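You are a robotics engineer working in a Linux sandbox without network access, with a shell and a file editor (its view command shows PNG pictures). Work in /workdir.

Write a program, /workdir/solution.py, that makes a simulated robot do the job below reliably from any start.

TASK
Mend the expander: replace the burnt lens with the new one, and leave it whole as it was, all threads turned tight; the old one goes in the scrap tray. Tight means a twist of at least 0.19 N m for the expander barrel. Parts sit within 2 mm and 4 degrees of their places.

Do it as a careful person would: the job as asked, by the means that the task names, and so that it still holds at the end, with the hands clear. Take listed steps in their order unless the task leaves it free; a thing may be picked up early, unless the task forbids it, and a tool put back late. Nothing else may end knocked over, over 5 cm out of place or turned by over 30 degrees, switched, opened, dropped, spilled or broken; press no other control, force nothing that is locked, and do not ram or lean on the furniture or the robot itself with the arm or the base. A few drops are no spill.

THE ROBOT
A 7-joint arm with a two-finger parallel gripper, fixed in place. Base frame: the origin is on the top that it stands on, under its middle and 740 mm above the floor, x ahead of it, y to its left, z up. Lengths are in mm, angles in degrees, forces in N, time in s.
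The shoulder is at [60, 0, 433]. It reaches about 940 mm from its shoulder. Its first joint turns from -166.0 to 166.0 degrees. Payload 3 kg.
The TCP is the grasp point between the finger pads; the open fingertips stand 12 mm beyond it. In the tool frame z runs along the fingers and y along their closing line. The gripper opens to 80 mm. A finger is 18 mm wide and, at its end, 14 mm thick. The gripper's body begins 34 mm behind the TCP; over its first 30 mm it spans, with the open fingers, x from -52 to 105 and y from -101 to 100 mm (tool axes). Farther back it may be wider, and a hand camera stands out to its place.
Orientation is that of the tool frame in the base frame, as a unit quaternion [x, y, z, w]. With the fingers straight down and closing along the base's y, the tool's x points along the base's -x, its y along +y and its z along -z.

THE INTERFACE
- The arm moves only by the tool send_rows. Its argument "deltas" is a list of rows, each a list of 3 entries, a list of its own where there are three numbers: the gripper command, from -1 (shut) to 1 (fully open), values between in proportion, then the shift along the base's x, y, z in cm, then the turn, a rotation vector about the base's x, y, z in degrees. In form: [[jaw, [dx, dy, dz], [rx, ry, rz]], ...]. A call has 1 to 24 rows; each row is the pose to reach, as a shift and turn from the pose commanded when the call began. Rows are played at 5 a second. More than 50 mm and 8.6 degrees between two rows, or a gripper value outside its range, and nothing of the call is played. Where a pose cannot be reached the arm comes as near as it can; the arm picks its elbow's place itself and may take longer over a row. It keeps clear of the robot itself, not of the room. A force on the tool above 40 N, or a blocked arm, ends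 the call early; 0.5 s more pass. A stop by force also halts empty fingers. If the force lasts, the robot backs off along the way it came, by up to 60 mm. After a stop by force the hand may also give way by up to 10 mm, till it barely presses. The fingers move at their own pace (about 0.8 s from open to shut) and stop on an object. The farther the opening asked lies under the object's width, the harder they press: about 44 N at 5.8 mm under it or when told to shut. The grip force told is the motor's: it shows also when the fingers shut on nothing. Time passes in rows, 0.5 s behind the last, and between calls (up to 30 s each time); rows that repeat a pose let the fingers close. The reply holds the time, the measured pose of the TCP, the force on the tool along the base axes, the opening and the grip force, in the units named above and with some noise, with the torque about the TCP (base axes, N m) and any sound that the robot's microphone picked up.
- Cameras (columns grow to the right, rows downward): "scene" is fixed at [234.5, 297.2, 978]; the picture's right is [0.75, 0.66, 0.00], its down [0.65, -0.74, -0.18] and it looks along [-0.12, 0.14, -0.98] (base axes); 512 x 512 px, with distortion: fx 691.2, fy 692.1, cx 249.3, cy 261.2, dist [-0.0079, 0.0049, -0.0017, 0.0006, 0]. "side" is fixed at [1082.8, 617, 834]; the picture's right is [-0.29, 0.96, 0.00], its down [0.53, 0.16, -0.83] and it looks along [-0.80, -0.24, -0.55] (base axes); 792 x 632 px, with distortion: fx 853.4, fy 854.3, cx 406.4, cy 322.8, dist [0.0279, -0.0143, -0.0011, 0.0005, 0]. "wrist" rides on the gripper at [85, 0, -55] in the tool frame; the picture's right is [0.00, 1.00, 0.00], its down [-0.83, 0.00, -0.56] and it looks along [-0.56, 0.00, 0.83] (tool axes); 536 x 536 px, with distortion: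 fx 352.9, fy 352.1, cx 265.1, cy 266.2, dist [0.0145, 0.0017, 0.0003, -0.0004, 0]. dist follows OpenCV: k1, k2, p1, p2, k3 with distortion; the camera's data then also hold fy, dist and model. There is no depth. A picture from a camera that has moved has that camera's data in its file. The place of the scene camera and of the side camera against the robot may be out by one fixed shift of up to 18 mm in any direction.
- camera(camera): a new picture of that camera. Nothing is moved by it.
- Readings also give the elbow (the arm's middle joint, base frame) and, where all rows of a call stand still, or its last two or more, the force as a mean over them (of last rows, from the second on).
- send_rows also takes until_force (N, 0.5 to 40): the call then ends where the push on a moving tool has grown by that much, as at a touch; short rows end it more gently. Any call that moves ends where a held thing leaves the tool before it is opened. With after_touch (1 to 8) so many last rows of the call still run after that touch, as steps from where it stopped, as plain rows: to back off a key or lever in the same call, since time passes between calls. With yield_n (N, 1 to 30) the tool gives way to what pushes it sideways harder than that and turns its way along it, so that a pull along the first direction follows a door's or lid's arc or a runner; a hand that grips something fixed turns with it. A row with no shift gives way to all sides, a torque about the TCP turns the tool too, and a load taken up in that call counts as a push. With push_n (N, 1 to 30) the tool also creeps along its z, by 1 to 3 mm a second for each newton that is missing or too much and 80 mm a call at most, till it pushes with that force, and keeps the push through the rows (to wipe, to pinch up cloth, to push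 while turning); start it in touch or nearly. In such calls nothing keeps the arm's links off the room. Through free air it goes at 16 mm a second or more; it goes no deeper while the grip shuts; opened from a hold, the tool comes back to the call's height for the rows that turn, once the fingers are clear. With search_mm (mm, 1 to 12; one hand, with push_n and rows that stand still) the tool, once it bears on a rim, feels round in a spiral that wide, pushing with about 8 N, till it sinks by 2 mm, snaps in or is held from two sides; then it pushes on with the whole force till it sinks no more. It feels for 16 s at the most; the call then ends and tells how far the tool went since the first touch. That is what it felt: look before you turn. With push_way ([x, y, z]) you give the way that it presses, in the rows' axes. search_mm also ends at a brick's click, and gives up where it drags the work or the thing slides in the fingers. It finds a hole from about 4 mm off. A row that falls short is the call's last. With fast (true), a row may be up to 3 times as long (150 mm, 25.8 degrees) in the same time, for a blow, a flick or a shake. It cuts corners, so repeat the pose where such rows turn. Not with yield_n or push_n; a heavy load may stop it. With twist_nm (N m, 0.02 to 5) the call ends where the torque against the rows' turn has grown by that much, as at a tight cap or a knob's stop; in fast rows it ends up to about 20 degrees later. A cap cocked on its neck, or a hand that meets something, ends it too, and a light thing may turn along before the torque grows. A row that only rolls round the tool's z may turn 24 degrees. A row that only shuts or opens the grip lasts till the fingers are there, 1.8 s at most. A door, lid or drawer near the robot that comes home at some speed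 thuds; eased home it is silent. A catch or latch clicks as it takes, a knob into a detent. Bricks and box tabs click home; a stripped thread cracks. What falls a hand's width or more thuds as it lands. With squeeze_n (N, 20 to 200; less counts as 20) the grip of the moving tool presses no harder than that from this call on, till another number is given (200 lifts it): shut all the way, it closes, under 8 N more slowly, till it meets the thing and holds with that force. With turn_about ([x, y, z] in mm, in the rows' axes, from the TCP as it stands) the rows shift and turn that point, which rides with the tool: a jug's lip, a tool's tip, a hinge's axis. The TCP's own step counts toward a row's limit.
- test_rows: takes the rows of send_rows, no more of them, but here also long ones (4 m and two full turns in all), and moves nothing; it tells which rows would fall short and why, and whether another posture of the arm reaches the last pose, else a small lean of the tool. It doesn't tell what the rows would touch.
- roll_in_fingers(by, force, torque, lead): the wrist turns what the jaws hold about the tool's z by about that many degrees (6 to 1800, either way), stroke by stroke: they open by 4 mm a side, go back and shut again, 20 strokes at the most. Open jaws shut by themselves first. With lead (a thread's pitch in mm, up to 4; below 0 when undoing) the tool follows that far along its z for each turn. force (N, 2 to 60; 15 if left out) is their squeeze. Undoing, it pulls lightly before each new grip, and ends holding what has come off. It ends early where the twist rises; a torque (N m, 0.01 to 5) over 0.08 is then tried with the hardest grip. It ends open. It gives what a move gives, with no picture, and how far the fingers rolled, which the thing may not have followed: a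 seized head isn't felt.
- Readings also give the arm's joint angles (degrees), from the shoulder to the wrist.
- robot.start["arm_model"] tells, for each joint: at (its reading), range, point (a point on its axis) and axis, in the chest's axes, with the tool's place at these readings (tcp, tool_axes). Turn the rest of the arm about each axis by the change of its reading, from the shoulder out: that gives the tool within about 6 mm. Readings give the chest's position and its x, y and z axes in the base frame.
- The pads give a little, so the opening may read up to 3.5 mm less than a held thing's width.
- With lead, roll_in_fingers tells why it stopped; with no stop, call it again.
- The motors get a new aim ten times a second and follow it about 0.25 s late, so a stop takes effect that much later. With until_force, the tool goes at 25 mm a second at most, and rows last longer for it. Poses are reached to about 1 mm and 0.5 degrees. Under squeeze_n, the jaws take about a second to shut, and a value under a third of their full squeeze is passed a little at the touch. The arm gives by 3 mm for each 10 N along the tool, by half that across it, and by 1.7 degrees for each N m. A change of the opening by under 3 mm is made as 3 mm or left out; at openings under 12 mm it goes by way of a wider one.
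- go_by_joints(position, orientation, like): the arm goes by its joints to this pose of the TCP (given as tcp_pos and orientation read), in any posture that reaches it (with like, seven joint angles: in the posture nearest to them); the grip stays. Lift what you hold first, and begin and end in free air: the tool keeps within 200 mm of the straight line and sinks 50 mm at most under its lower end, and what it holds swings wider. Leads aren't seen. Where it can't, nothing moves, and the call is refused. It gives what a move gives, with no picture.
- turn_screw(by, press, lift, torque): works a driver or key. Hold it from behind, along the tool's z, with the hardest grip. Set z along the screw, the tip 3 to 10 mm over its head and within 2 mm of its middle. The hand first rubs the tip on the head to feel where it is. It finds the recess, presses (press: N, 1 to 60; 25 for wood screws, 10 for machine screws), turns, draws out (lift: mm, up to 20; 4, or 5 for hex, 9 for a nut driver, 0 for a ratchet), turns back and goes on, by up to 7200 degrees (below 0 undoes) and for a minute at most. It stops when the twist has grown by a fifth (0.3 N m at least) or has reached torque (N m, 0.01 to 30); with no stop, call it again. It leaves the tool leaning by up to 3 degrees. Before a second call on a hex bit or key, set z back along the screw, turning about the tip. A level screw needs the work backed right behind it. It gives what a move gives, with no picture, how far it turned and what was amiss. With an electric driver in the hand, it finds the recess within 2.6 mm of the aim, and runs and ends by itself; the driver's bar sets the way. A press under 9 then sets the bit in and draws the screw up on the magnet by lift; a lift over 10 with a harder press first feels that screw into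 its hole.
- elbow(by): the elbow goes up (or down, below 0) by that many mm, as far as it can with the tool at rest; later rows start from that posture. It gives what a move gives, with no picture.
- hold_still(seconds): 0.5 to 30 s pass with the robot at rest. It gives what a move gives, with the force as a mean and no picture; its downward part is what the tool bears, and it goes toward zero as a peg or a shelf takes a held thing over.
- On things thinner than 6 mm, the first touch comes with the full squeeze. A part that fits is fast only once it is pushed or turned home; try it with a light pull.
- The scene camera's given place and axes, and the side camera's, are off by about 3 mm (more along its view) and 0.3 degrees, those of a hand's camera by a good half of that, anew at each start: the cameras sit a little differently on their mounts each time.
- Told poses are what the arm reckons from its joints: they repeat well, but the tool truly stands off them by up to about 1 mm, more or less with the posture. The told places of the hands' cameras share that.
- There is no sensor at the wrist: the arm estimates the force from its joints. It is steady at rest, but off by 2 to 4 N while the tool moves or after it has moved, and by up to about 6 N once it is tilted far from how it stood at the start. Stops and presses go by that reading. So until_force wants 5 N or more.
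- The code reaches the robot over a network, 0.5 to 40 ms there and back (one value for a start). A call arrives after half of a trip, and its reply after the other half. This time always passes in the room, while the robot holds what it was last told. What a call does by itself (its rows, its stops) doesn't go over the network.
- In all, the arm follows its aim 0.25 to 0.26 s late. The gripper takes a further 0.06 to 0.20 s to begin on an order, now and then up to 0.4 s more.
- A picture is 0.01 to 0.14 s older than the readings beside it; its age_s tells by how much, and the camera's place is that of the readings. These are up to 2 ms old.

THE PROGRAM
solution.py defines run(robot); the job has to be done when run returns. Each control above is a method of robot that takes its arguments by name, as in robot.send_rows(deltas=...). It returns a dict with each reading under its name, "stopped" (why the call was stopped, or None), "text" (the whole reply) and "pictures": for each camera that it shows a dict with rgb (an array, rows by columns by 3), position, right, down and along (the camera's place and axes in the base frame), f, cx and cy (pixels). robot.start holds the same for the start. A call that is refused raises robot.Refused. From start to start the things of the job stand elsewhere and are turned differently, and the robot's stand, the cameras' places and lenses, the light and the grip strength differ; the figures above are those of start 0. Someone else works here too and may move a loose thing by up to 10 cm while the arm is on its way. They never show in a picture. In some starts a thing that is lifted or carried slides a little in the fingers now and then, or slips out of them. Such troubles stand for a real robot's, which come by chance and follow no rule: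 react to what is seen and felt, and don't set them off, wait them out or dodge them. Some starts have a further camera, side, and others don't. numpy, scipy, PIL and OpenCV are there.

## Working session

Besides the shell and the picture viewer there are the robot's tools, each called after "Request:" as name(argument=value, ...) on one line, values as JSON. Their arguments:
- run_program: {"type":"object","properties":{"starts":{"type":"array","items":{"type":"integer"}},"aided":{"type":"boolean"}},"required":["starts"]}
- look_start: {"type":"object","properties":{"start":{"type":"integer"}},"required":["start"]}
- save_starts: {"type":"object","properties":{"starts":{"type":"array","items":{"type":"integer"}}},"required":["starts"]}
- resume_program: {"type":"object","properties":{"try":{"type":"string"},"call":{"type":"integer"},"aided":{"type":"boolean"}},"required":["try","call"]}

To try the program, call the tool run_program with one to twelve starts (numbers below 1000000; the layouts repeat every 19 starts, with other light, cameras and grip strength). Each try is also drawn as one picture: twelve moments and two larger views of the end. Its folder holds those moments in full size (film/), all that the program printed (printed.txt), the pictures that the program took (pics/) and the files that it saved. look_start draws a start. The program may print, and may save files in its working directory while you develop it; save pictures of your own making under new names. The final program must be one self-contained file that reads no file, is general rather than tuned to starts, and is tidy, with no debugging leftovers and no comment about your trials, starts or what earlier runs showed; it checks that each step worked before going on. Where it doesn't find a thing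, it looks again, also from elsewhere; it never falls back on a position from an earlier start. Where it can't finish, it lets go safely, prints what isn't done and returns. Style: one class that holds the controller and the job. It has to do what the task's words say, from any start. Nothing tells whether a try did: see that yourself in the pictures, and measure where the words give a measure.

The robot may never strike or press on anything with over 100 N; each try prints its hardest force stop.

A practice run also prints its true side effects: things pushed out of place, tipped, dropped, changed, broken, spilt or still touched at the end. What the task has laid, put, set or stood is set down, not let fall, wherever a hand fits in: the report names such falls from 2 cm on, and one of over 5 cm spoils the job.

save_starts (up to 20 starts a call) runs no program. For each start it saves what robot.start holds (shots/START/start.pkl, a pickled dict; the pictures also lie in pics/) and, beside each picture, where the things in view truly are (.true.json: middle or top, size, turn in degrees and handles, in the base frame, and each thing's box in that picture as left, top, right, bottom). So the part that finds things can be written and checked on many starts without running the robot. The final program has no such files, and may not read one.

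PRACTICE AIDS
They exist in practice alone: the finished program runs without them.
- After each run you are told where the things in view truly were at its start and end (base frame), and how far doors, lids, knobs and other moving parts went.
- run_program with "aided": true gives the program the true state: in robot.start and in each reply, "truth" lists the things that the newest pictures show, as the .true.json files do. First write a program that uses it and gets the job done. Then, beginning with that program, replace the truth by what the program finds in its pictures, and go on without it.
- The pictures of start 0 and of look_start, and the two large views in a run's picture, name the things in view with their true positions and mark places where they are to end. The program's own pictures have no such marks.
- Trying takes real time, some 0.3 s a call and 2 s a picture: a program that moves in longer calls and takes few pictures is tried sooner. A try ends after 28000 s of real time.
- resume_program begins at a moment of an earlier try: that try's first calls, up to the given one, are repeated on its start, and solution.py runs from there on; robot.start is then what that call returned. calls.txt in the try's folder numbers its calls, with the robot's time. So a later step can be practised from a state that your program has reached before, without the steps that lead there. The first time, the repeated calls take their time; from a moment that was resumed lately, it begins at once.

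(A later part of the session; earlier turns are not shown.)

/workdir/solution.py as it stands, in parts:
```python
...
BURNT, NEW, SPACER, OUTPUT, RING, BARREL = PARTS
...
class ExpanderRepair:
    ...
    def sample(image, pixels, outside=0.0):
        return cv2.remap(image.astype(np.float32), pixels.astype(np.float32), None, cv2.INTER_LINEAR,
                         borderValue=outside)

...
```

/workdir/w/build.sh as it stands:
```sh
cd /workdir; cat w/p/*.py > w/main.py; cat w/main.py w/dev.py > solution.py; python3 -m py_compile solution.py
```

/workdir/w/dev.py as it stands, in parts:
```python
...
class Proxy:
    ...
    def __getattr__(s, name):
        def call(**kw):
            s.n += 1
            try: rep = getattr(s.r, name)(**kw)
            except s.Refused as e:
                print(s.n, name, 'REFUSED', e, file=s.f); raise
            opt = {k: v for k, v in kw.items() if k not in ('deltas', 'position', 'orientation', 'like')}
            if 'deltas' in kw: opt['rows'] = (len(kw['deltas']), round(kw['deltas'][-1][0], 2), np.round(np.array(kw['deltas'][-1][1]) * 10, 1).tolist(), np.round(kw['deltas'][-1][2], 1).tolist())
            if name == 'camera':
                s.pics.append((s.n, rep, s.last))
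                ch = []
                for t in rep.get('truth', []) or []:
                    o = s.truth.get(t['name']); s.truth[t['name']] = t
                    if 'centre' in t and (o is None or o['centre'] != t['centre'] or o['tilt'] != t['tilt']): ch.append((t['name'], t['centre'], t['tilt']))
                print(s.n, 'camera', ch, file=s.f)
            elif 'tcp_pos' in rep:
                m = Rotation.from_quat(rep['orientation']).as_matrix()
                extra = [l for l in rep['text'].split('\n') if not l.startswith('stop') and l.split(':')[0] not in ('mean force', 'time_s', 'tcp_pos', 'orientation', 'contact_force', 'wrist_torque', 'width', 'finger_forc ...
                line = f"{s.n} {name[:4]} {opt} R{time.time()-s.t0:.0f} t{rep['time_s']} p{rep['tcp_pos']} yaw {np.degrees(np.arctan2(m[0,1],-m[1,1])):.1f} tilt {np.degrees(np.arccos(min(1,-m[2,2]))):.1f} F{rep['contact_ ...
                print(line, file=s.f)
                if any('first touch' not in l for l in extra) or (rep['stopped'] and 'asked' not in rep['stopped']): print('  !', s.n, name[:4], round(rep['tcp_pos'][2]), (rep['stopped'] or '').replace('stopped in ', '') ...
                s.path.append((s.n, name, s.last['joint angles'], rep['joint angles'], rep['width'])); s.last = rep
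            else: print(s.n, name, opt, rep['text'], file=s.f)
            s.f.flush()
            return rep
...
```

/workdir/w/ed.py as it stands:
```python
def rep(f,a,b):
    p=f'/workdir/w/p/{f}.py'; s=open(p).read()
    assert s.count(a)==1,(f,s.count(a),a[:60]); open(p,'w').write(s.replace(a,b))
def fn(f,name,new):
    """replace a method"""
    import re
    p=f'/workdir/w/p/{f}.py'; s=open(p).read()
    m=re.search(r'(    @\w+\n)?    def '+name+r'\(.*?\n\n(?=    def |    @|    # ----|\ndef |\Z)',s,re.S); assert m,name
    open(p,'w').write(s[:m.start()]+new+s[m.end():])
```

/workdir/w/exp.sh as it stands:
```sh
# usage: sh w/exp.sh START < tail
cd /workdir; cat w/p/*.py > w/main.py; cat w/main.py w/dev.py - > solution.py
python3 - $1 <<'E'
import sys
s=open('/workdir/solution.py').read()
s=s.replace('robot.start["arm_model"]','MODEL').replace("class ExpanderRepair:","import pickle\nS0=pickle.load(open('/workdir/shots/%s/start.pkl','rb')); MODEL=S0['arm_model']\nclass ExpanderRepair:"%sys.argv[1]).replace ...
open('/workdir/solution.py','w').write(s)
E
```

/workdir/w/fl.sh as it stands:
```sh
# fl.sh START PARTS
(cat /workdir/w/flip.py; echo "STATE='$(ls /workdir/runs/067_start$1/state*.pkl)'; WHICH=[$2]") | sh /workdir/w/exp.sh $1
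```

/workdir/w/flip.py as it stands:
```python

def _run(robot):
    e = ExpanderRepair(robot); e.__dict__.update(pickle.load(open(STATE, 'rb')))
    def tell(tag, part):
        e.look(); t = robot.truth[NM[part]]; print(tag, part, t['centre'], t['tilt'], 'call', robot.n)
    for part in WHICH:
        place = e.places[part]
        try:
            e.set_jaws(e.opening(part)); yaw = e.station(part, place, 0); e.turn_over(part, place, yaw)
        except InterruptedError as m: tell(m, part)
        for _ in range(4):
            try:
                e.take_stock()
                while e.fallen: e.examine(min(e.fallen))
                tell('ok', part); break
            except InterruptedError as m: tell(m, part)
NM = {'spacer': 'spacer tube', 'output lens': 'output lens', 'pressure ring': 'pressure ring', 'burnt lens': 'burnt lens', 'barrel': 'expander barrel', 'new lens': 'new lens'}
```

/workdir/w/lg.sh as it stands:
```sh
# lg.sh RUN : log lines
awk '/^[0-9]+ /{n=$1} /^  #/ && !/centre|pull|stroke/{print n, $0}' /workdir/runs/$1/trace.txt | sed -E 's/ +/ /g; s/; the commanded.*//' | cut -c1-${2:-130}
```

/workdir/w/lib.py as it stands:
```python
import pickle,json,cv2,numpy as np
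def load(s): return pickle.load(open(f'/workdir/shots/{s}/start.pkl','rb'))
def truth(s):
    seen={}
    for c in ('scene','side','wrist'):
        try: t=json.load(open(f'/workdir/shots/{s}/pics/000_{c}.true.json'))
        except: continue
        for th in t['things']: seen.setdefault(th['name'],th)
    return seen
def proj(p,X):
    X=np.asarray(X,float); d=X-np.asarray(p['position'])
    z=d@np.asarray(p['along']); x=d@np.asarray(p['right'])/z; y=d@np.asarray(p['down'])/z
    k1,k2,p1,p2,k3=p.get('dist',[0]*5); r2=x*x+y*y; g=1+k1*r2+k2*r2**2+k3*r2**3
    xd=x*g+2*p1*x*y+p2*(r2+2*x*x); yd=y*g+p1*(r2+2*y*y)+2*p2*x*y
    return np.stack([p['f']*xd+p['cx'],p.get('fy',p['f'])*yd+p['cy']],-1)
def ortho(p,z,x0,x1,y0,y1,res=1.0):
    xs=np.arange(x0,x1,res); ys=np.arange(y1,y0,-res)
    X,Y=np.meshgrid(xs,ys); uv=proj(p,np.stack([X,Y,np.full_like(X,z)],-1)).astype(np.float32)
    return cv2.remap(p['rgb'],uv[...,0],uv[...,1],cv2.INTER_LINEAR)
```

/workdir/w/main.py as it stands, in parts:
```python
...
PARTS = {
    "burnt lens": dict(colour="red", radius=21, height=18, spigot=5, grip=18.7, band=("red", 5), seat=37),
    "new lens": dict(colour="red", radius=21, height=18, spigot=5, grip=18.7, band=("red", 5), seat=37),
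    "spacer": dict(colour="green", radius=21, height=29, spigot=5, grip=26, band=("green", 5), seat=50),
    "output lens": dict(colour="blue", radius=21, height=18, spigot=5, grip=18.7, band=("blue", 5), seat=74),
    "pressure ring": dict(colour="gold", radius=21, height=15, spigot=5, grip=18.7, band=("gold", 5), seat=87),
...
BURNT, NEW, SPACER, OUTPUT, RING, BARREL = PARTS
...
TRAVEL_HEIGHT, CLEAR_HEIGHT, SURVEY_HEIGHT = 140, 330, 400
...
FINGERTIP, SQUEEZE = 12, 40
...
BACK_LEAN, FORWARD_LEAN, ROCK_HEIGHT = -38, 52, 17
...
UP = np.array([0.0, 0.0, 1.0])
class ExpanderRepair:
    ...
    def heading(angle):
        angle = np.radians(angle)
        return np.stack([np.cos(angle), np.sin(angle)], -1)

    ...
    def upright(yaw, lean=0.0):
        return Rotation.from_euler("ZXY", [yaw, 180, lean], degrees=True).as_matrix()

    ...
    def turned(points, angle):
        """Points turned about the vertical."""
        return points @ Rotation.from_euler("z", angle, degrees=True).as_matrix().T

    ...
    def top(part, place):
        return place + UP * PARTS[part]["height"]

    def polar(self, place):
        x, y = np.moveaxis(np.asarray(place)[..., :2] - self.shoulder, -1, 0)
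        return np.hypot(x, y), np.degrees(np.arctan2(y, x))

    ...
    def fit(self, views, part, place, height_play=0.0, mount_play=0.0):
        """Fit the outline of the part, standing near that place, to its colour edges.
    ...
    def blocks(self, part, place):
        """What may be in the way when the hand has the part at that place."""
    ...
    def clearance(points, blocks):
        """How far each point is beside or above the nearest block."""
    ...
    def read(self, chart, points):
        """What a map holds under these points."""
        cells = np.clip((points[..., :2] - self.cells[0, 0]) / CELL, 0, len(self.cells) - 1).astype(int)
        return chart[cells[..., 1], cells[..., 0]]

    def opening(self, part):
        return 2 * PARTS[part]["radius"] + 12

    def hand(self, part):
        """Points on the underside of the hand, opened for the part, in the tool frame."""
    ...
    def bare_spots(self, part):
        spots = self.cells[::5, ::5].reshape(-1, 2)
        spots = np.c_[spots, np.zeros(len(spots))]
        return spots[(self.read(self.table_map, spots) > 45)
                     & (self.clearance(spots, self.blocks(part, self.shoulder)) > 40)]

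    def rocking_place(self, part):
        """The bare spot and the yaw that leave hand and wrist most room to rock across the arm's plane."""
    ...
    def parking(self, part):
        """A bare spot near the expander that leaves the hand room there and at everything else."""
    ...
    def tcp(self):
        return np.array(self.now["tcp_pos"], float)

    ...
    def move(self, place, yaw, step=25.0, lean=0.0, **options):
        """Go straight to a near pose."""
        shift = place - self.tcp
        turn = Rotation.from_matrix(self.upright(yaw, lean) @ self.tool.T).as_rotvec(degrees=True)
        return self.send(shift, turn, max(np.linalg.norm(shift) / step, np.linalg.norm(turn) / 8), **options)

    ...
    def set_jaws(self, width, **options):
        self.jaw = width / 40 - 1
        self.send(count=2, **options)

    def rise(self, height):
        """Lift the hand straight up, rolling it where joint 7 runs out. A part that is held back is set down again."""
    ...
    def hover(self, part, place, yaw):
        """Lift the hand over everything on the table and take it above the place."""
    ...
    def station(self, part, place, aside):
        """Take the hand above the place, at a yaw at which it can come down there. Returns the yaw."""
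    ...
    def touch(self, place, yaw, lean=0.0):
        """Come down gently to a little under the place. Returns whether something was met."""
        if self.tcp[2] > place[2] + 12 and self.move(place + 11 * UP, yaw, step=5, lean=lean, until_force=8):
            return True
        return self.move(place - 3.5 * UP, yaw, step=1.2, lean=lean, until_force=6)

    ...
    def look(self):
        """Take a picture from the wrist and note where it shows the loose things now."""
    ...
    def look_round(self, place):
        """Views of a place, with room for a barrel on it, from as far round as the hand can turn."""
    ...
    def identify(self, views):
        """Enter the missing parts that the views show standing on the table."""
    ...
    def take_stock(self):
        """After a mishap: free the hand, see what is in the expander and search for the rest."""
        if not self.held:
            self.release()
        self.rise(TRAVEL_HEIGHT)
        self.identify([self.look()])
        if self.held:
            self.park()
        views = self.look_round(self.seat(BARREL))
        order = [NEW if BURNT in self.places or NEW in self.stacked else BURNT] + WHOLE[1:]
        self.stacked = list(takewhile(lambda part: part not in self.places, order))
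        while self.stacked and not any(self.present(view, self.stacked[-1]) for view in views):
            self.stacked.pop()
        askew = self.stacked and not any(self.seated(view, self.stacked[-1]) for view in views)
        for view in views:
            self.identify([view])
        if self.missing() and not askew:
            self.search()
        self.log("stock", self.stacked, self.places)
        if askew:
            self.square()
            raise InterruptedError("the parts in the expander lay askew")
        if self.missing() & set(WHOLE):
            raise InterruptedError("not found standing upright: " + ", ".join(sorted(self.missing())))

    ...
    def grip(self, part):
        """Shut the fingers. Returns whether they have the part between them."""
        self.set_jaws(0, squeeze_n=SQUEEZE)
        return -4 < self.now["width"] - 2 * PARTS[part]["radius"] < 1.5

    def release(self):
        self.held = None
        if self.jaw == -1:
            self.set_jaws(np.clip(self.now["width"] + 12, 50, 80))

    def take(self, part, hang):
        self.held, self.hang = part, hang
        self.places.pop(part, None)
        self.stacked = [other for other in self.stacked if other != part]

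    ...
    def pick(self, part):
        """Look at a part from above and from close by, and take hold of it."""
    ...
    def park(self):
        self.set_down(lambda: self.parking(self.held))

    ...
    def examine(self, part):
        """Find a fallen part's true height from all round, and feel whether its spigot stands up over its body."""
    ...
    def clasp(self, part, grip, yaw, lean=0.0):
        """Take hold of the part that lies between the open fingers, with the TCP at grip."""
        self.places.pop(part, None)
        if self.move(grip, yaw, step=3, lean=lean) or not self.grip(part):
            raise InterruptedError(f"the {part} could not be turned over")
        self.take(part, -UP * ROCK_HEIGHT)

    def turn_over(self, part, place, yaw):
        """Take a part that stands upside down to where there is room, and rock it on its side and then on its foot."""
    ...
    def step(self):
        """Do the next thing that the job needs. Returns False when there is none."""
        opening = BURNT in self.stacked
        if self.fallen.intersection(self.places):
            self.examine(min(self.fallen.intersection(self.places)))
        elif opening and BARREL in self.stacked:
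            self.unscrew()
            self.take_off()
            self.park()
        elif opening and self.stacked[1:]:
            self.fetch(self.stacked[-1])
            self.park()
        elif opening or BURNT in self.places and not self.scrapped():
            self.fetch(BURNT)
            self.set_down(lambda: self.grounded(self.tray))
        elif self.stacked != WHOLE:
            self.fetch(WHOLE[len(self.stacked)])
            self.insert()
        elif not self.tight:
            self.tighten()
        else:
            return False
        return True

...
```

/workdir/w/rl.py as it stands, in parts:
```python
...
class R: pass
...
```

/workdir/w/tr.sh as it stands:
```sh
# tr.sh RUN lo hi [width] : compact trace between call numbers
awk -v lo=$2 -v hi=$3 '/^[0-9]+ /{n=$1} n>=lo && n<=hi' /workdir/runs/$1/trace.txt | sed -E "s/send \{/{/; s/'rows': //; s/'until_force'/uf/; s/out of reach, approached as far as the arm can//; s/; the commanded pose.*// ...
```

View /workdir/runs/068_start2/film.png

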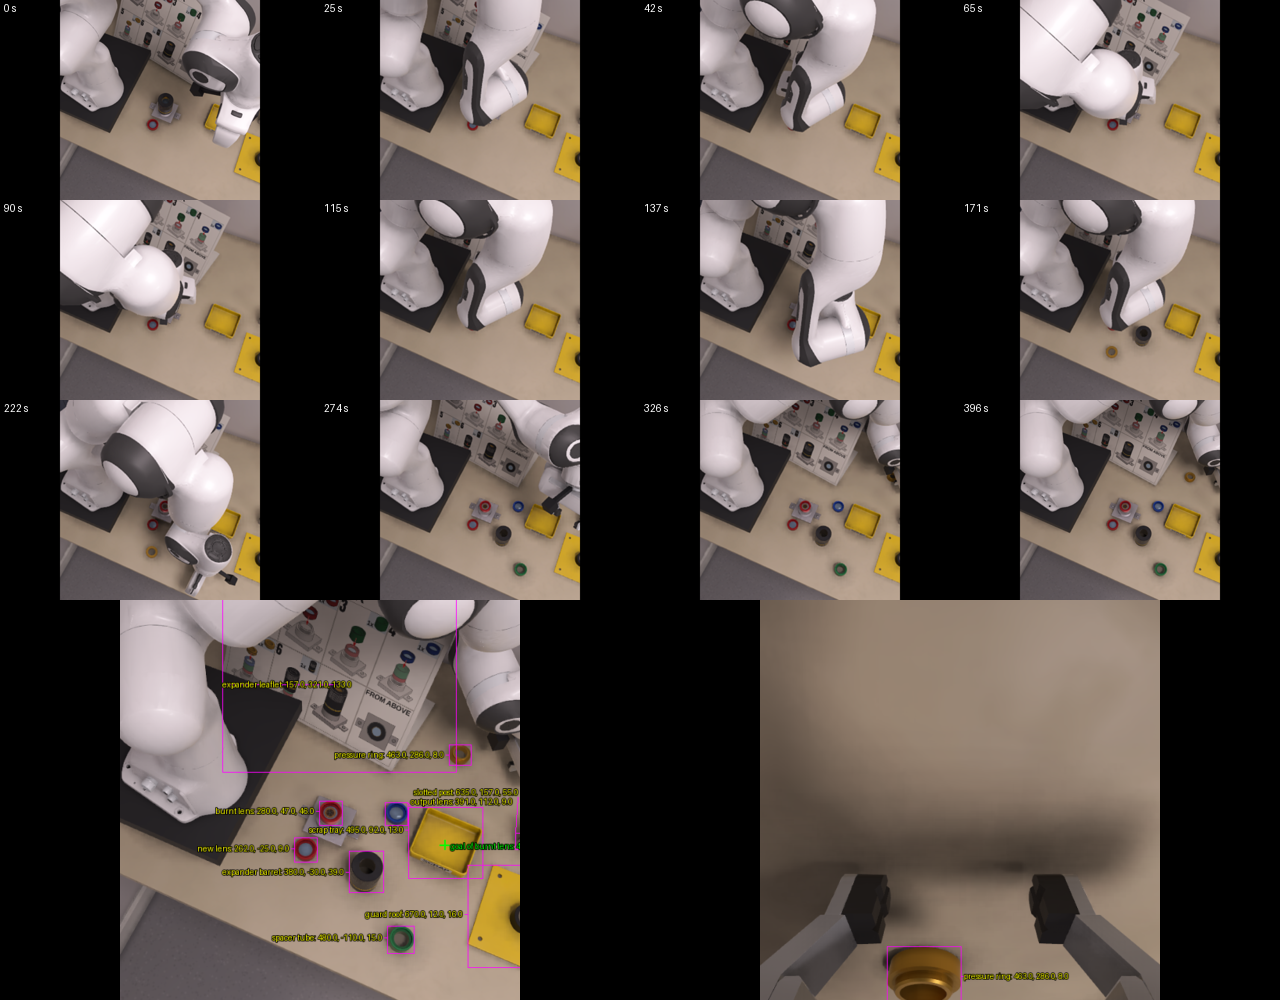

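```bash
cd /workdir/w; python3 - <<'E'
from ed import *
fn('4room','rocking_place','''    def rocking_place(self, part):
        """The bare spot and the yaw that leave hand and wrist most room to rock across the arm's plane."""
        spots = self.bare_spots(part)
        spots = spots[abs(self.polar(spots)[0] - 470) < 120]
        bearings, choices = self.polar(spots)[1], []
        for turn in (-135, -112, -90, -68, 68, 90, 112, 135):
            wrist = [(*(radius * self.heading(way) + back * self.heading(turn + 180)), z) for way in range(0, 360, 45)
                     for radius, back, z in ((45, 0, -110), (55, 0, -160), (60, 0, -210), (70, 88, -210))]
            sweep = np.vstack([np.vstack([self.hand(part), wrist]) @ self.upright(turn, lean).T
                               for lean in (BACK_LEAN, 0, 30, FORWARD_LEAN)]) + UP * ROCK_HEIGHT
            points = np.array([spot + self.turned(sweep, bearing) for spot, bearing in zip(spots, bearings)])
            room = np.minimum(self.clearance(points, self.blocks(part, self.shoulder)), self.read(self.air_map, points) + 10)
            choices += zip(np.minimum(room.min(1), self.read(self.table_map, spots) - 45), spots, bearings + turn)
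        room, spot, yaw = max(choices, key=lambda choice: choice[0])
        self.log("rocking place", (spot, yaw), room)
        if room < 0:
            raise RuntimeError(f"there is no room to turn the {part} over")
        return spot, yaw

''')
fn('7job','examine','''    def examine(self, part):
        """Find a fallen part's true height from all round, and feel whether its spigot stands up over its body."""
        views = self.look_round(self.places[part])
        place, share, _ = self.fit(views, part, self.places[part], height_play=10)
        self.log("examined", part, place, share)
        if share < 0.45:
            del self.places[part]
            raise InterruptedError(f"the {part} does not stand flat")
        self.places[part] = place
        self.set_jaws(self.opening(part))
        yaw = self.station(part, place, 0)
        if self.move(self.top(part, place) + UP * (FINGERTIP + 2.5), yaw, step=5, until_force=8):
            raise InterruptedError(f"the hand met something over the {part}")
        self.set_jaws(0, squeeze_n=SQUEEZE)
        spigot_up = 25 < self.now["width"] < 37
        self.log("felt", self.now["width"])
        self.set_jaws(self.opening(part))
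        if spigot_up:
            self.turn_over(part, place + UP * PARTS[part]["spigot"], yaw)
            raise InterruptedError(f"the {part} stood upside down")
        self.move(place + UP * TRAVEL_HEIGHT, yaw)
        self.look()
        if self.moved:
            raise InterruptedError(f"the {part} was not where the fingers felt for it")
        self.fallen.remove(part)

''')
fn('7job','clasp','''    def clasp(self, part, tcp, yaw, lean):
        """Take hold of the part that lies between the open fingers, with the TCP at that point."""
        self.places.pop(part, None)
        self.move(tcp, yaw, step=3, lean=lean, until_force=15)
        if self.tcp[2] > tcp[2] + 3 or not self.grip(part):
            raise InterruptedError(f"the {part} could not be gripped to turn it over")
        self.take(part, -UP * ROCK_HEIGHT)

    def rest(self, tcp, yaw, lean):
        """Let the held part down on the table, where the TCP will be at that point, and open the fingers."""
        self.touch(tcp, yaw, lean)
        self.log("rested", self.tcp - tcp)
        if self.tcp[2] > tcp[2] + 6:
            raise InterruptedError(f"the {self.held} did not come down on the table")
        self.release()

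''')
fn('7job','turn_over','''    def turn_over(self, part, place, yaw):
        """Take a part that stands upside down to where there is room, and rock it on its side and then on its foot."""
        spot, across = self.rocking_place(part)
        flat, on_side = UP * ROCK_HEIGHT, UP * PARTS[part]["radius"]
        # the second quarter turn grips it as far from its foot as the first does from its top
        onward = spot + self.turned(np.array([2 * ROCK_HEIGHT - PARTS[part]["height"], 0, 0]), across)
        self.clasp(part, place + flat - 2 * UP, yaw, 0)
        self.hover(part, spot, across)
        self.rest(spot + flat - 2 * UP, across, 0)
        try:
            for start, end in ((spot + flat, spot + on_side), (onward + on_side, onward + flat)):
                self.clasp(part, start, across, BACK_LEAN)
                self.rise(32)
                self.move(self.tcp, across, lean=FORWARD_LEAN)
                self.rest(end, across, FORWARD_LEAN)
        finally:
            self.rise(TRAVEL_HEIGHT)
            self.move(self.tcp, across)
            self.identify([self.look()])
            self.rise(CLEAR_HEIGHT)

''')
E
sh build.sh; cd /workdir/w; python3 rk.py | tr '\n' ';'; sed -i "s/if not l.startswith('stop') and/if not l.startswith(('stop', 'hardest')) and/" dev.py; sh fl.sh 2 "RING"
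```

```text
0 room 27 reach 432 off -90 t 1.7;1 room 9 reach 437 off 135 t 0.4;2 room 20 reach 539 off -135 t 1.4;3 room 2 reach 502 off 112 t 0.5;4 room 40 reach 446 off -90 t 0.8;5 room 9 reach 504 off 112 t 0.6;6 room 9 reach 522 off 135 t 0.5;7 room -2 reach 408 off -90 t 0.9;8 room 7 reach 403 off 68 t 0.2;9 room 7 reach 389 off -112 t 0.8;10 room 6 reach 372 off -90 t 0.9;11 room 7 reach 353 off 135 t 0.4;12 room 24 reach 581 off 135 t 1.2;13 room 21 reach 440 off -68 t 0.8;14 room 18 reach 539 off -68 t 1.0;15 room 12 reach 515 off 112 t 0.6;16 room 25 reach 443 off -68 t 0.8;17 room 13 reach 559 off -135 t 1.5;18 room 4 reach 580 off -135 t 1.0;
```

View /workdir/w/a.png

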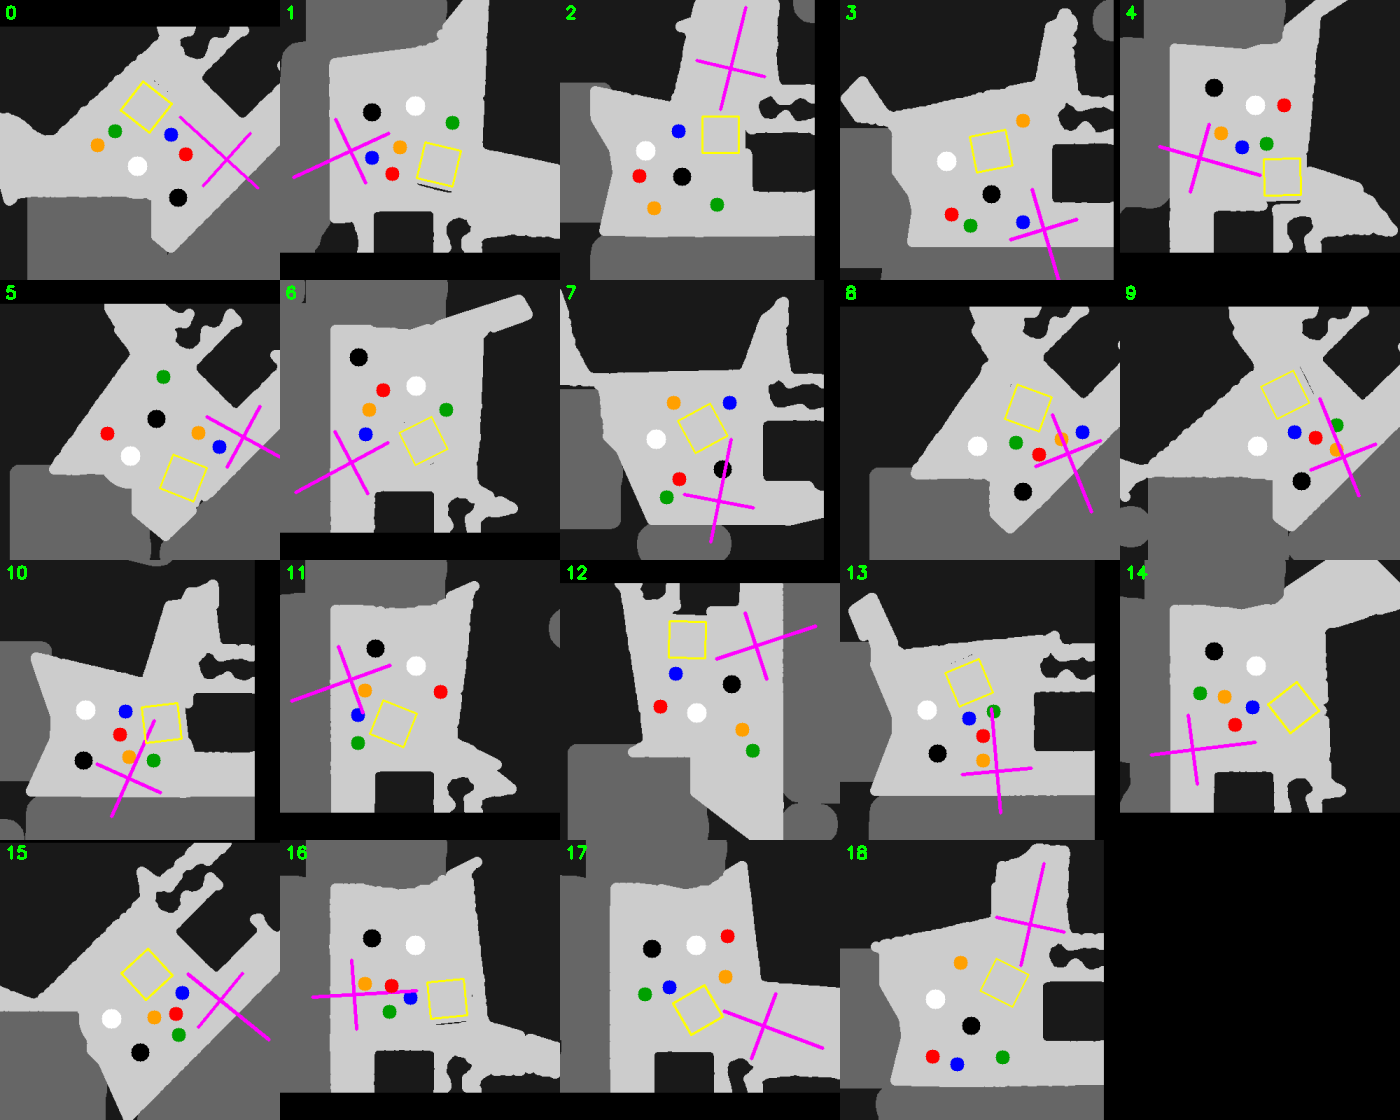

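```bash
cd /workdir/w; python3 - <<'E'
from ed import *
rep('4room','(70, 88, -210)','(105, 88, -210)')
rep('7job','''        if self.fallen.intersection(self.places):
            self.examine(min(self.fallen.intersection(self.places)))
        elif opening and BARREL in self.stacked:
''','''        if opening and BARREL in self.stacked:
''')
rep('7job','''            self.park()
        self.pick(part)
''','''            self.park()
        if part in self.fallen and part in self.places:
            self.examine(part)
        self.pick(part)
''')
E
sh build.sh; cd /workdir/w; python3 rk.py | tr '\n' ';'; sh fl.sh 2 "RING"
```

```text
0 room 27 reach 432 off -90 t 1.6;1 room 7 reach 535 off -68 t 0.8;2 room 7 reach 362 off 90 t 1.2;3 room 2 reach 502 off 112 t 0.7;4 room 37 reach 446 off -90 t 0.9;5 room 9 reach 504 off 112 t 0.7;6 room 9 reach 522 off 135 t 0.6;7 room -2 reach 408 off -90 t 1.1;8 room 7 reach 403 off 68 t 0.4;9 room 7 reach 389 off -112 t 0.6;10 room 6 reach 372 off -90 t 0.8;11 room 5 reach 376 off 90 t 0.4;12 room 24 reach 581 off 135 t 0.8;13 room 20 reach 440 off 90 t 0.8;14 room 14 reach 471 off -90 t 0.9;15 room 12 reach 515 off 112 t 0.4;16 room 24 reach 443 off -68 t 0.5;17 room 12 reach 532 off 135 t 1.0;18 room 1 reach 357 off 135 t 0.7;
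```

Request:
resume_program(try="067_start2", call=150, aided=true)

```text
start 2: the program ran to its end; ended at 543 s after 159 calls; force stops 1, the hardest at 40 N; side effects: none; picture: runs/069_start2/film.png
truly, at the start (base frame, mm): new lens middle [262.0, -25.0, 9.0], turned 94.0 degrees; output lens middle [280.0, 47.0, 83.0], turned 0.0 degrees; pressure ring middle [280.0, 47.0, 95.0], turned 0.0 degrees; expander barrel middle [280.0, 47.0, 69.0], turned 0.0 degrees; exp scrap top [495.0, 92.0, 4.0], turned -2.0 degrees; scrap tray middle [495.0, 92.0, 13.0], turned -2.0 degrees; slotted post middle [635.0, 157.0, 55.0], turned -2.0 degrees; guard roof middle [670.0, 12.0, 16.0], turned 0.0 degrees; beam dump middle [725.0, 157.0, 18.0], turned 0.0 degrees
truly, at the end (base frame, mm): new lens middle [262.0, -25.0, 9.0], turned 94.0 degrees; spacer tube middle [480.0, -110.0, 15.0], turned -18.0 degrees; output lens middle [391.0, 112.0, 9.0], turned -20.0 degrees; pressure ring middle [397.0, -133.0, 8.0], turned -11.0 degrees; expander barrel middle [382.0, -24.0, 39.0], turned 23.0 degrees; burnt lens middle [280.0, 47.0, 46.0], turned 0.0 degrees; exp scrap top [495.0, 92.0, 4.0], turned -2.0 degrees; scrap tray middle [495.0, 92.0, 13.0], turned -2.0 degrees; guard roof middle [670.0, 12.0, 16.0], turned 0.0 degrees; slotted post middle [635.0, 157.0, 55.0], turned -2.0 degrees
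  ! 23 send 20 row 12: the force on the tool passed its limi []
the pressure ring was not where the fingers felt for it pressure ring [315.0, -171.0, 8.0] 180 call 67
the pressure ring stood upside down pressure ring [397.0, -133.0, 8.0] 0 call 125
ok pressure ring [397.0, -133.0, 8.0] 0 call 159
```

```bash
cd /workdir; sh w/tr.sh 069_start2 11 34 200; sh w/lg.sh 069_start2 | grep -v stock; sh w/tr.sh 069_start2 103 123 200
```

```text
11 go_b {} R27 t248.6 p[408.1,-163.2,145.2] yaw -178.6 tilt 9.1 F[-2.0,1.4,-1.3] w40.9 41.5 q[-21,16,-13,156,-53,-3,17]  
12 go_b {} R30 t250.2 p[408.5,-160.9,144.4] yaw 123.8 tilt 5.4 F[-0.4,-0.4,-2.4] w40.9 41.2 q[-22,14,-6,159,-22,1,50]  
13 go_b {} R32 t251.8 p[390.3,-149.5,139.8] yaw 65.8 tilt 0.1 F[-0.5,-0.8,-3.3] w40.9 41.7 q[-23,13,0,160,1,5,88]  
14 {uf: 8,(23,-1.0,[-0.2,-0.4,-113.8])} R41 t256.9 p[390.4,-150.3,26.2] yaw 65.3 tilt 0.2 F[0.4,0.3,-2.1] w40.9 40.9 q[-24,39,1,151,3,-10,87]  
15 {uf: 6,(13,-1.0,[-0.3,0.4,-14.7])} R46 t259.9 p[390.0,-150.0,14.7] yaw 65.3 tilt 0.2 F[0.3,-0.9,0.5] w40.9 41.6 q[-24,41,1,150,3,-11,87] stopped in row 13: FORCE
  # rested [-0.1 -0.1 -0.3]
16 {(2,np.float64(0.32),[0.0,0.0,0.0])} R47 t261.1 p[390.0,-149.9,14.7] yaw 65.3 tilt 0.2 F[0.0,-0.7,0.8] w52.8 0.0 q[-24,41,1,150,3,-11,87]  
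17 {uf: 15,(5,np.float64(0.32),[0.1,0.0,2.3],[-34.7,15.8,0.2])} R48 t262.9 p[389.0,-150.2,16.8] yaw 65.8 tilt 36.0 F[-5.4,1.4,-0.6] w52.8 0.2 q[44,60,-35,143,30,9,100] stopped in row 5: FORCE
18 {'squeeze_n': 40,(2,-1.0,[0.0,0.0,0.0])} R50 t264.5 p[389.4,-150.1,16.9] yaw 65.8 tilt 35.7 F[-5.5,1.1,-1.1] w40.9 40.0 q[44,60,-35,143,30,8,100]  
19 {(1,-1.0,[0.0,0.0,15.1])} R51 t265.2 p[389.5,-149.9,31.6] yaw 65.7 tilt 35.6 F[-4.4,0.6,-1.7] w40.9 40.1 q[45,58,-37,145,30,9,99]  
20 {(11,-1.0,[0.0,0.0,0.0],[79.8,-36.2,-0.1])} R55 t267.9 p[390.0,-150.2,31.9] yaw 65.5 tilt 52.0 F[2.6,0.3,-0.4] w40.9 39.7 q[-101,63,41,140,-1,23,50]  
21 {uf: 6,(13,-1.0,[0.1,0.3,-14.4])} R59 t270.9 p[389.5,-150.2,21.6] yaw 65.5 tilt 52.1 F[3.8,-1.2,1.6] w40.9 40.0 q[-100,65,40,139,-1,22,49] stopped in row 12: FORCE
  # rested [-0.6 -0.3  0.6]
22 {(2,np.float64(0.32),[0.0,0.0,0.0])} R61 t272.1 p[389.5,-150.2,21.6] yaw 65.5 tilt 52.1 F[3.9,-1.1,0.8] w52.8 0.0 q[-100,65,40,139,-1,22,49]  
23 {uf: 15,(12,np.float64(0.32),[8.5,17.6,-0.6],[-82.1,37.2,0.1])} R63 t275.2 p[397.6,-132.9,20.4] yaw 65.7 tilt 33.3 F[-5.2,1.6,4.0] w52.8 0.1 q[45,58,-35,143,34,10,97] stopped in row 12: the force o
24 {'squeeze_n': 40,(2,-1.0,[0.0,0.0,0.0])} R65 t276.5 p[397.1,-133.5,20.4] yaw 65.7 tilt 33.3 F[-3.6,0.9,-1.6] w40.7 39.4 q[45,58,-35,143,34,10,97]  
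25 {(1,-1.0,[0.0,0.0,11.6])} R66 t277.2 p[396.6,-132.6,31.4] yaw 65.7 tilt 33.3 F[-1.3,-1.0,-2.4] w40.7 40.1 q[46,56,-36,144,34,11,97]  
26 {(11,-1.0,[0.0,0.0,0.0],[77.4,-35.8,-0.6])} R71 t280.0 p[397.6,-132.7,31.3] yaw 65.3 tilt 52.0 F[5.1,-0.7,-2.3] w40.7 39.6 q[-97,62,41,141,6,20,45]  
27 {uf: 8,(1,-1.0,[0.4,0.1,-3.3])} R72 t280.7 p[397.6,-132.7,28.4] yaw 65.4 tilt 52.0 F[4.5,-0.5,-2.6] w40.7 39.9 q[-97,63,41,141,5,20,45]  
28 {uf: 6,(13,-1.0,[0.4,0.1,-14.9])} R74 t283.2 p[397.5,-133.6,20.0] yaw 65.3 tilt 52.0 F[3.5,-0.4,-2.2] w40.7 40.1 q[-96,64,40,140,5,20,45] stopped in row 10: FORCE
  # rested [-0.46 -1.    3.  ]
29 {(2,np.float64(0.32),[0.0,0.0,0.0])} R75 t284.3 p[398.2,-133.3,20.6] yaw 65.8 tilt 52.2 F[3.0,-1.2,-1.0] w52.6 0.1 q[-96,64,40,140,5,20,44]  
30 {(6,np.float64(0.32),[0.0,0.0,119.4])} R76 t286.0 p[397.5,-132.6,139.8] yaw 65.8 tilt 52.0 F[5.3,0.1,-1.1] w52.6 0.1 q[-110,48,57,151,11,28,50]  
31 {(7,np.float64(0.32),[0.0,0.0,0.0],[-47.4,21.4,-0.2])} R78 t288.0 p[398.3,-132.9,140.7] yaw 65.6 tilt 0.3 F[-2.8,1.1,-2.0] w52.6 0.1 q[-26,13,3,160,-7,5,98]  
32 camera []
  # identified pressure ring [ 397.98 -131.32    0.  ]
33 {(10,np.float64(0.32),[0.0,0.0,189.3])} R83 t291.7 p[397.5,-132.8,329.9] yaw 65.6 tilt 0.1 F[-0.6,-0.8,-1.3] w52.6 0.0 q[-31,-24,10,159,6,44,88]  
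34 camera []
5 # rocking place (array([ 390.1, -149.9, 0. ]), np.float64(65.5594987584414)) 7.0
15 # rested [-0.1 -0.1 -0.3]
21 # rested [-0.6 -0.3 0.6]
28 # rested [-0.46 -1. 3. ]
32 # identified pressure ring [ 397.98 -131.32 0. ]
46 # seated burnt lens [ 0.83 -0.33] 0.92
57 # examined pressure ring [ 397.71 -134.38 -5.77] 0.92
63 # felt 0.8
80 # seated burnt lens [ 0.71 -0.19] 0.93
89 # examined pressure ring [ 314.86 -171.16 -5.46] 1.0
95 # felt 32.1
96 # rocking place (array([ 390.1, -149.9, 0. ]), np.float64(65.5594987584414)) 7.0
106 # rested [-0.6 0. -0.4]
112 # rested [0. 0.5 2.1]
119 # rested [-0.36 0.3 -0.4 ]
123 # identified pressure ring [ 396.88 -132.07 0. ]
138 # seated burnt lens [ 0.74 -0.77] 0.94
149 # examined pressure ring [ 396.82 -133.64 -1.4 ] 0.96
155 # felt 0.0
103 go_b {} R257 t428.4 p[416.7,-174.4,146.7] yaw 123.6 tilt 6.5 F[0.0,0.7,-2.2] w41.2 39.3 q[-24,15,-5,157,-25,1,52]  
104 go_b {} R259 t430.0 p[390.5,-150.0,139.9] yaw 65.7 tilt 0.2 F[-0.1,-0.1,-2.5] w41.2 39.6 q[-23,13,0,160,0,6,90]  
105 {uf: 8,(23,-1.0,[-0.4,0.1,-113.9])} R266 t435.1 p[390.2,-150.0,26.0] yaw 65.5 tilt 0.0 F[0.1,-1.7,-0.5] w41.2 39.8 q[-24,39,0,151,1,-10,89]  
106 {uf: 6,(13,-1.0,[-0.1,0.1,-14.5])} R270 t438.2 p[389.5,-149.9,14.6] yaw 65.5 tilt 0.0 F[-1.3,-1.6,0.3] w41.2 39.4 q[-24,41,0,150,1,-11,89] stopped in row 13: FORCE
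  # rested [-0.6  0.  -0.4]
107 {(2,np.float64(0.33),[0.0,0.0,0.0])} R271 t439.3 p[389.5,-149.9,14.6] yaw 65.5 tilt 0.0 F[-1.5,-1.5,0.9] w53.4 0.1 q[-24,41,0,150,1,-11,89]  
108 {uf: 15,(5,np.float64(0.33),[0.6,0.0,2.4],[-34.6,15.7,0.1])} R273 t440.9 p[390.9,-149.9,17.8] yaw 65.7 tilt 36.9 F[-2.7,-2.7,5.7] w53.4 0.0 q[46,61,-36,143,30,10,101]  
109 {'squeeze_n': 40,(2,-1.0,[0.0,0.0,0.0])} R275 t442.2 p[390.8,-149.7,18.0] yaw 65.4 tilt 37.0 F[-5.1,0.5,4.7] w41.0 39.9 q[46,61,-36,143,30,10,101]  
110 {(1,-1.0,[0.0,0.0,14.0])} R276 t442.9 p[390.4,-149.8,30.9] yaw 65.4 tilt 37.5 F[-4.7,-0.4,-1.0] w41.0 39.6 q[49,60,-38,144,34,12,99]  
111 {(12,-1.0,[0.0,0.0,0.0],[81.5,-37.0,0.3])} R281 t446.0 p[389.9,-149.6,31.0] yaw 65.4 tilt 51.8 F[4.0,0.0,-2.2] w41.0 39.7 q[-99,62,41,141,3,22,46]  
112 {uf: 6,(12,-1.0,[0.2,-0.3,-13.5])} R283 t448.4 p[390.1,-149.4,23.1] yaw 65.5 tilt 51.8 F[3.6,-0.3,0.1] w41.0 39.6 q[-99,63,40,140,2,22,46] stopped in row 9: FORCE
  # rested [0.  0.5 2.1]
113 {(2,np.float64(0.32),[0.0,0.0,0.0])} R285 t449.5 p[390.0,-149.4,23.1] yaw 65.5 tilt 51.8 F[3.6,-0.2,-0.3] w53.0 0.0 q[-99,63,40,140,2,22,46]  
114 {uf: 15,(12,np.float64(0.32),[8.0,16.8,-2.1],[-81.7,37.3,-0.1])} R288 t452.7 p[397.0,-133.7,20.3] yaw 65.3 tilt 34.1 F[-3.1,1.4,-0.6] w53.0 0.1 q[47,59,-36,142,36,12,96] stopped in row 12: FORCE
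115 {'squeeze_n': 40,(2,-1.0,[0.0,0.0,0.0])} R290 t454.4 p[396.9,-133.7,20.2] yaw 65.1 tilt 34.0 F[-3.1,1.5,-0.6] w40.9 39.9 q[47,59,-36,142,36,12,96]  
116 {(1,-1.0,[0.0,0.0,11.8])} R291 t455.2 p[396.9,-134.0,32.1] yaw 65.3 tilt 34.1 F[-1.8,0.1,-3.4] w40.9 39.7 q[48,57,-37,144,36,13,95]  
117 {(11,-1.0,[0.0,0.0,0.0],[77.9,-36.5,-0.5])} R296 t457.9 p[396.5,-134.7,32.2] yaw 65.7 tilt 51.9 F[4.1,-1.0,-2.8] w40.9 40.4 q[-95,60,41,141,12,21,40]  
118 {uf: 8,(1,-1.0,[1.5,2.1,-4.2])} R297 t458.6 p[398.5,-132.0,28.6] yaw 65.1 tilt 51.9 F[3.3,-1.2,-2.3] w40.9 39.7 q[-95,61,41,141,12,20,40]  
119 {uf: 6,(13,-1.0,[-0.5,-0.6,-15.1])} R301 t461.6 p[397.6,-132.3,16.6] yaw 65.7 tilt 51.9 F[4.0,0.0,0.2] w40.9 39.5 q[-93,63,39,140,12,20,40] stopped in row 12: FORCE
  # rested [-0.36  0.3  -0.4 ]
120 {(2,np.float64(0.32),[0.0,0.0,0.0])} R302 t462.7 p[397.6,-132.2,16.6] yaw 65.7 tilt 51.9 F[3.8,-0.1,0.1] w52.8 0.1 q[-93,63,39,140,12,20,40]  
121 {(7,np.float64(0.32),[0.0,0.0,123.4])} R303 t464.7 p[397.6,-132.7,139.5] yaw 65.7 tilt 51.7 F[2.5,-1.6,-4.1] w52.8 0.0 q[-107,45,57,151,17,28,46]  
122 {(7,np.float64(0.32),[0.0,0.0,0.0],[-47.0,21.3,-0.1])} R305 t466.6 p[397.7,-131.9,140.2] yaw 65.3 tilt 0.7 F[-1.4,-0.3,-2.9] w52.8 0.0 q[-26,13,4,160,-3,5,95]  
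123 camera [('pressure ring',[397.0,-133.0,8.0],0),('expander barrel',[382.0,-24.0,39.0],0)]
  # identified pressure ring [ 396.88 -132.07    0.  ]
```

```bash
cd /workdir/w; python3 - <<'E'
from ed import *
fn('4room','rocking_place','''    def rocking_place(self, part):
        """The bare spot and the yaw that leave hand and wrist most room to rock across the arm's plane."""
        spots = self.bare_spots(part)
        spots = spots[abs(self.polar(spots)[0] - 465) < 125]
        bearings, choices = self.polar(spots)[1], []
        hand = np.vstack([self.hand(part) - UP * back for back in (0, 20, 40, 60)])
        for turn in (*range(-135, -50, 15), *range(60, 140, 15)):
            wrist = [(*(radius * self.heading(way) - inward * self.heading(turn)), z) for way in range(0, 360, 45)
                     for radius, inward, z in ((45, 0, -115), (55, 0, -160), (60, 0, -210), (105, 88, -210))]
            sweep = np.vstack([np.vstack([hand, wrist]) @ self.upright(turn, lean).T
                               for lean in (BACK_LEAN, 0, FORWARD_LEAN)]) + UP * ROCK_HEIGHT
            points = np.array([spot + self.turned(sweep, bearing) for spot, bearing in zip(spots, bearings)])
            room = np.minimum(self.clearance(points, self.blocks(part, self.shoulder)), self.read(self.air_map, points) + 10)
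            choices += zip(np.minimum(room.min(1), self.read(self.table_map, spots) - 45), spots, bearings + turn)
        room, spot, yaw = max(choices, key=lambda choice: choice[0])
        self.log("rocking place", (spot, yaw), room)
        if room < 0:
            raise RuntimeError(f"there is no room to turn the {part} over")
        return spot, yaw

''')
E
sh build.sh; cd /workdir/w; cat > rk2.py <<'E'
from rl import *
import time
M=pickle.load(open('maps19.pkl','rb'))
for lay in sorted(M):
    m=M[lay][0]
    r=R(); r.start=load(lay); e=ExpanderRepair(r); L=[]; e.log=lambda *a:L.append(a)
    e.axis,e.places,e.tray=m['axis'],dict(m['places']),m['tray']; e.table_map=m['table_map'].astype(np.float32); e.air_map=m['air_map'].astype(np.float32)
    for part in (BARREL,RING,OUTPUT,SPACER):
        e.stacked.remove(part); e.places[part]=e.parking(part)
    e.stacked=[]; out=[]; t=time.time()
    for part in (NEW,SPACER,OUTPUT,RING):
        try: e.rocking_place(part)
        except RuntimeError: pass
        (s,yaw),room=L[-1][1:]; out.append('%3.0f(%d,%4.0f)'%(room,e.polar(s)[0],yaw-e.polar(s)[1]))
        del e.places[part]; e.stacked.append(part)
    print(lay,*out,'t%.1f'%((time.time()-t)/4))
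E
python3 rk2.py
```

```text
0  33(417, -90)  33(417, -90)  35(422,  90)  35(422,  90) t5.0
1   9(502,  90)   9(502,  90)  22(487, 105)  23(468, -60) t2.8
2   1(344, 135)  17(433, 120)  17(433, 120)  17(433, 120) t4.1
3  -3(373, 135)  -3(373, 135)   5(451, 120)   5(451, 120) t2.2
4  15(465,  75)  15(465,  75)  21(463,  75)  43(446,  75) t3.2
5  -6(490, -60)  -6(490, -60)  12(462,  90)  12(462,  90) t3.2
6   9(522, 135)   9(522, 135)  22(490,  90)  27(386, -75) t2.3
7  -7(349, 105)  -7(349, 105)  -7(349, 105)  -7(349, 105) t3.3
8  -1(360, -90)  -1(360, -90)   1(473,  90)  12(438,-105) t1.4
9   2(487,  90)  12(459, 120)  12(459, 120)  24(420, -75) t2.1
10  -2(393,-135)   3(464, -60)   3(464, -60)  15(379, 120) t2.0
11  -3(348, 135)   1(544, 105)   4(515,  90)   5(380, -90) t1.3
12   7(581, 135)   8(382,  75)   8(382,  75)  13(382, -75) t2.5
13  10(456, 135)  10(456, 135)  12(421, -75)  28(419, 105) t2.8
14  14(487, 105)  21(490, 105)  27(485, 120)  41(446,  75) t3.7
15   4(469,  90)  12(393, -75)  13(411, -75)  27(402, -75) t1.7
16   9(493, 135)  18(500,  90)  18(500,  90)  40(446,  90) t2.6
17   5(534, 135)  16(493, -75)  17(455,-105)  17(455,-105) t3.5
18  -2(478, 135)  22(437, 120)  22(437, 120)  18(437, 120) t2.7
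```

```bash
cd /workdir/w; python3 - <<'E'
from ed import *
rep('4room','        if room < 0:\n','        if room < -8:\n')
E
cat > flip2.py <<'E'

import random
NM = {'spacer': 'spacer tube', 'output lens': 'output lens', 'pressure ring': 'pressure ring', 'burnt lens': 'burnt lens', 'barrel': 'expander barrel', 'new lens': 'new lens'}
_fetch = ExpanderRepair.fetch; TODO = random.sample([NEW, SPACER, OUTPUT, RING], 2)
def fetch(e, part):
    if part in TODO and part in e.places and BURNT not in e.stacked:
        TODO.remove(part); e.set_jaws(e.opening(part)); e.station(part, e.places[part], 0); e.look(); place = e.places[part]
        yaw = e.station(part, place, 0); e.fallen.add(part); e.turn_over(part, place, yaw)
        t = e.robot.truth[NM[part]]
        raise InterruptedError(f'HARNESS {part} {t["tilt"]}')
    _fetch(e, part)
ExpanderRepair.fetch = fetch
E
sh build.sh; cat flip2.py >> ../solution.py
```

```text
(no output)
```

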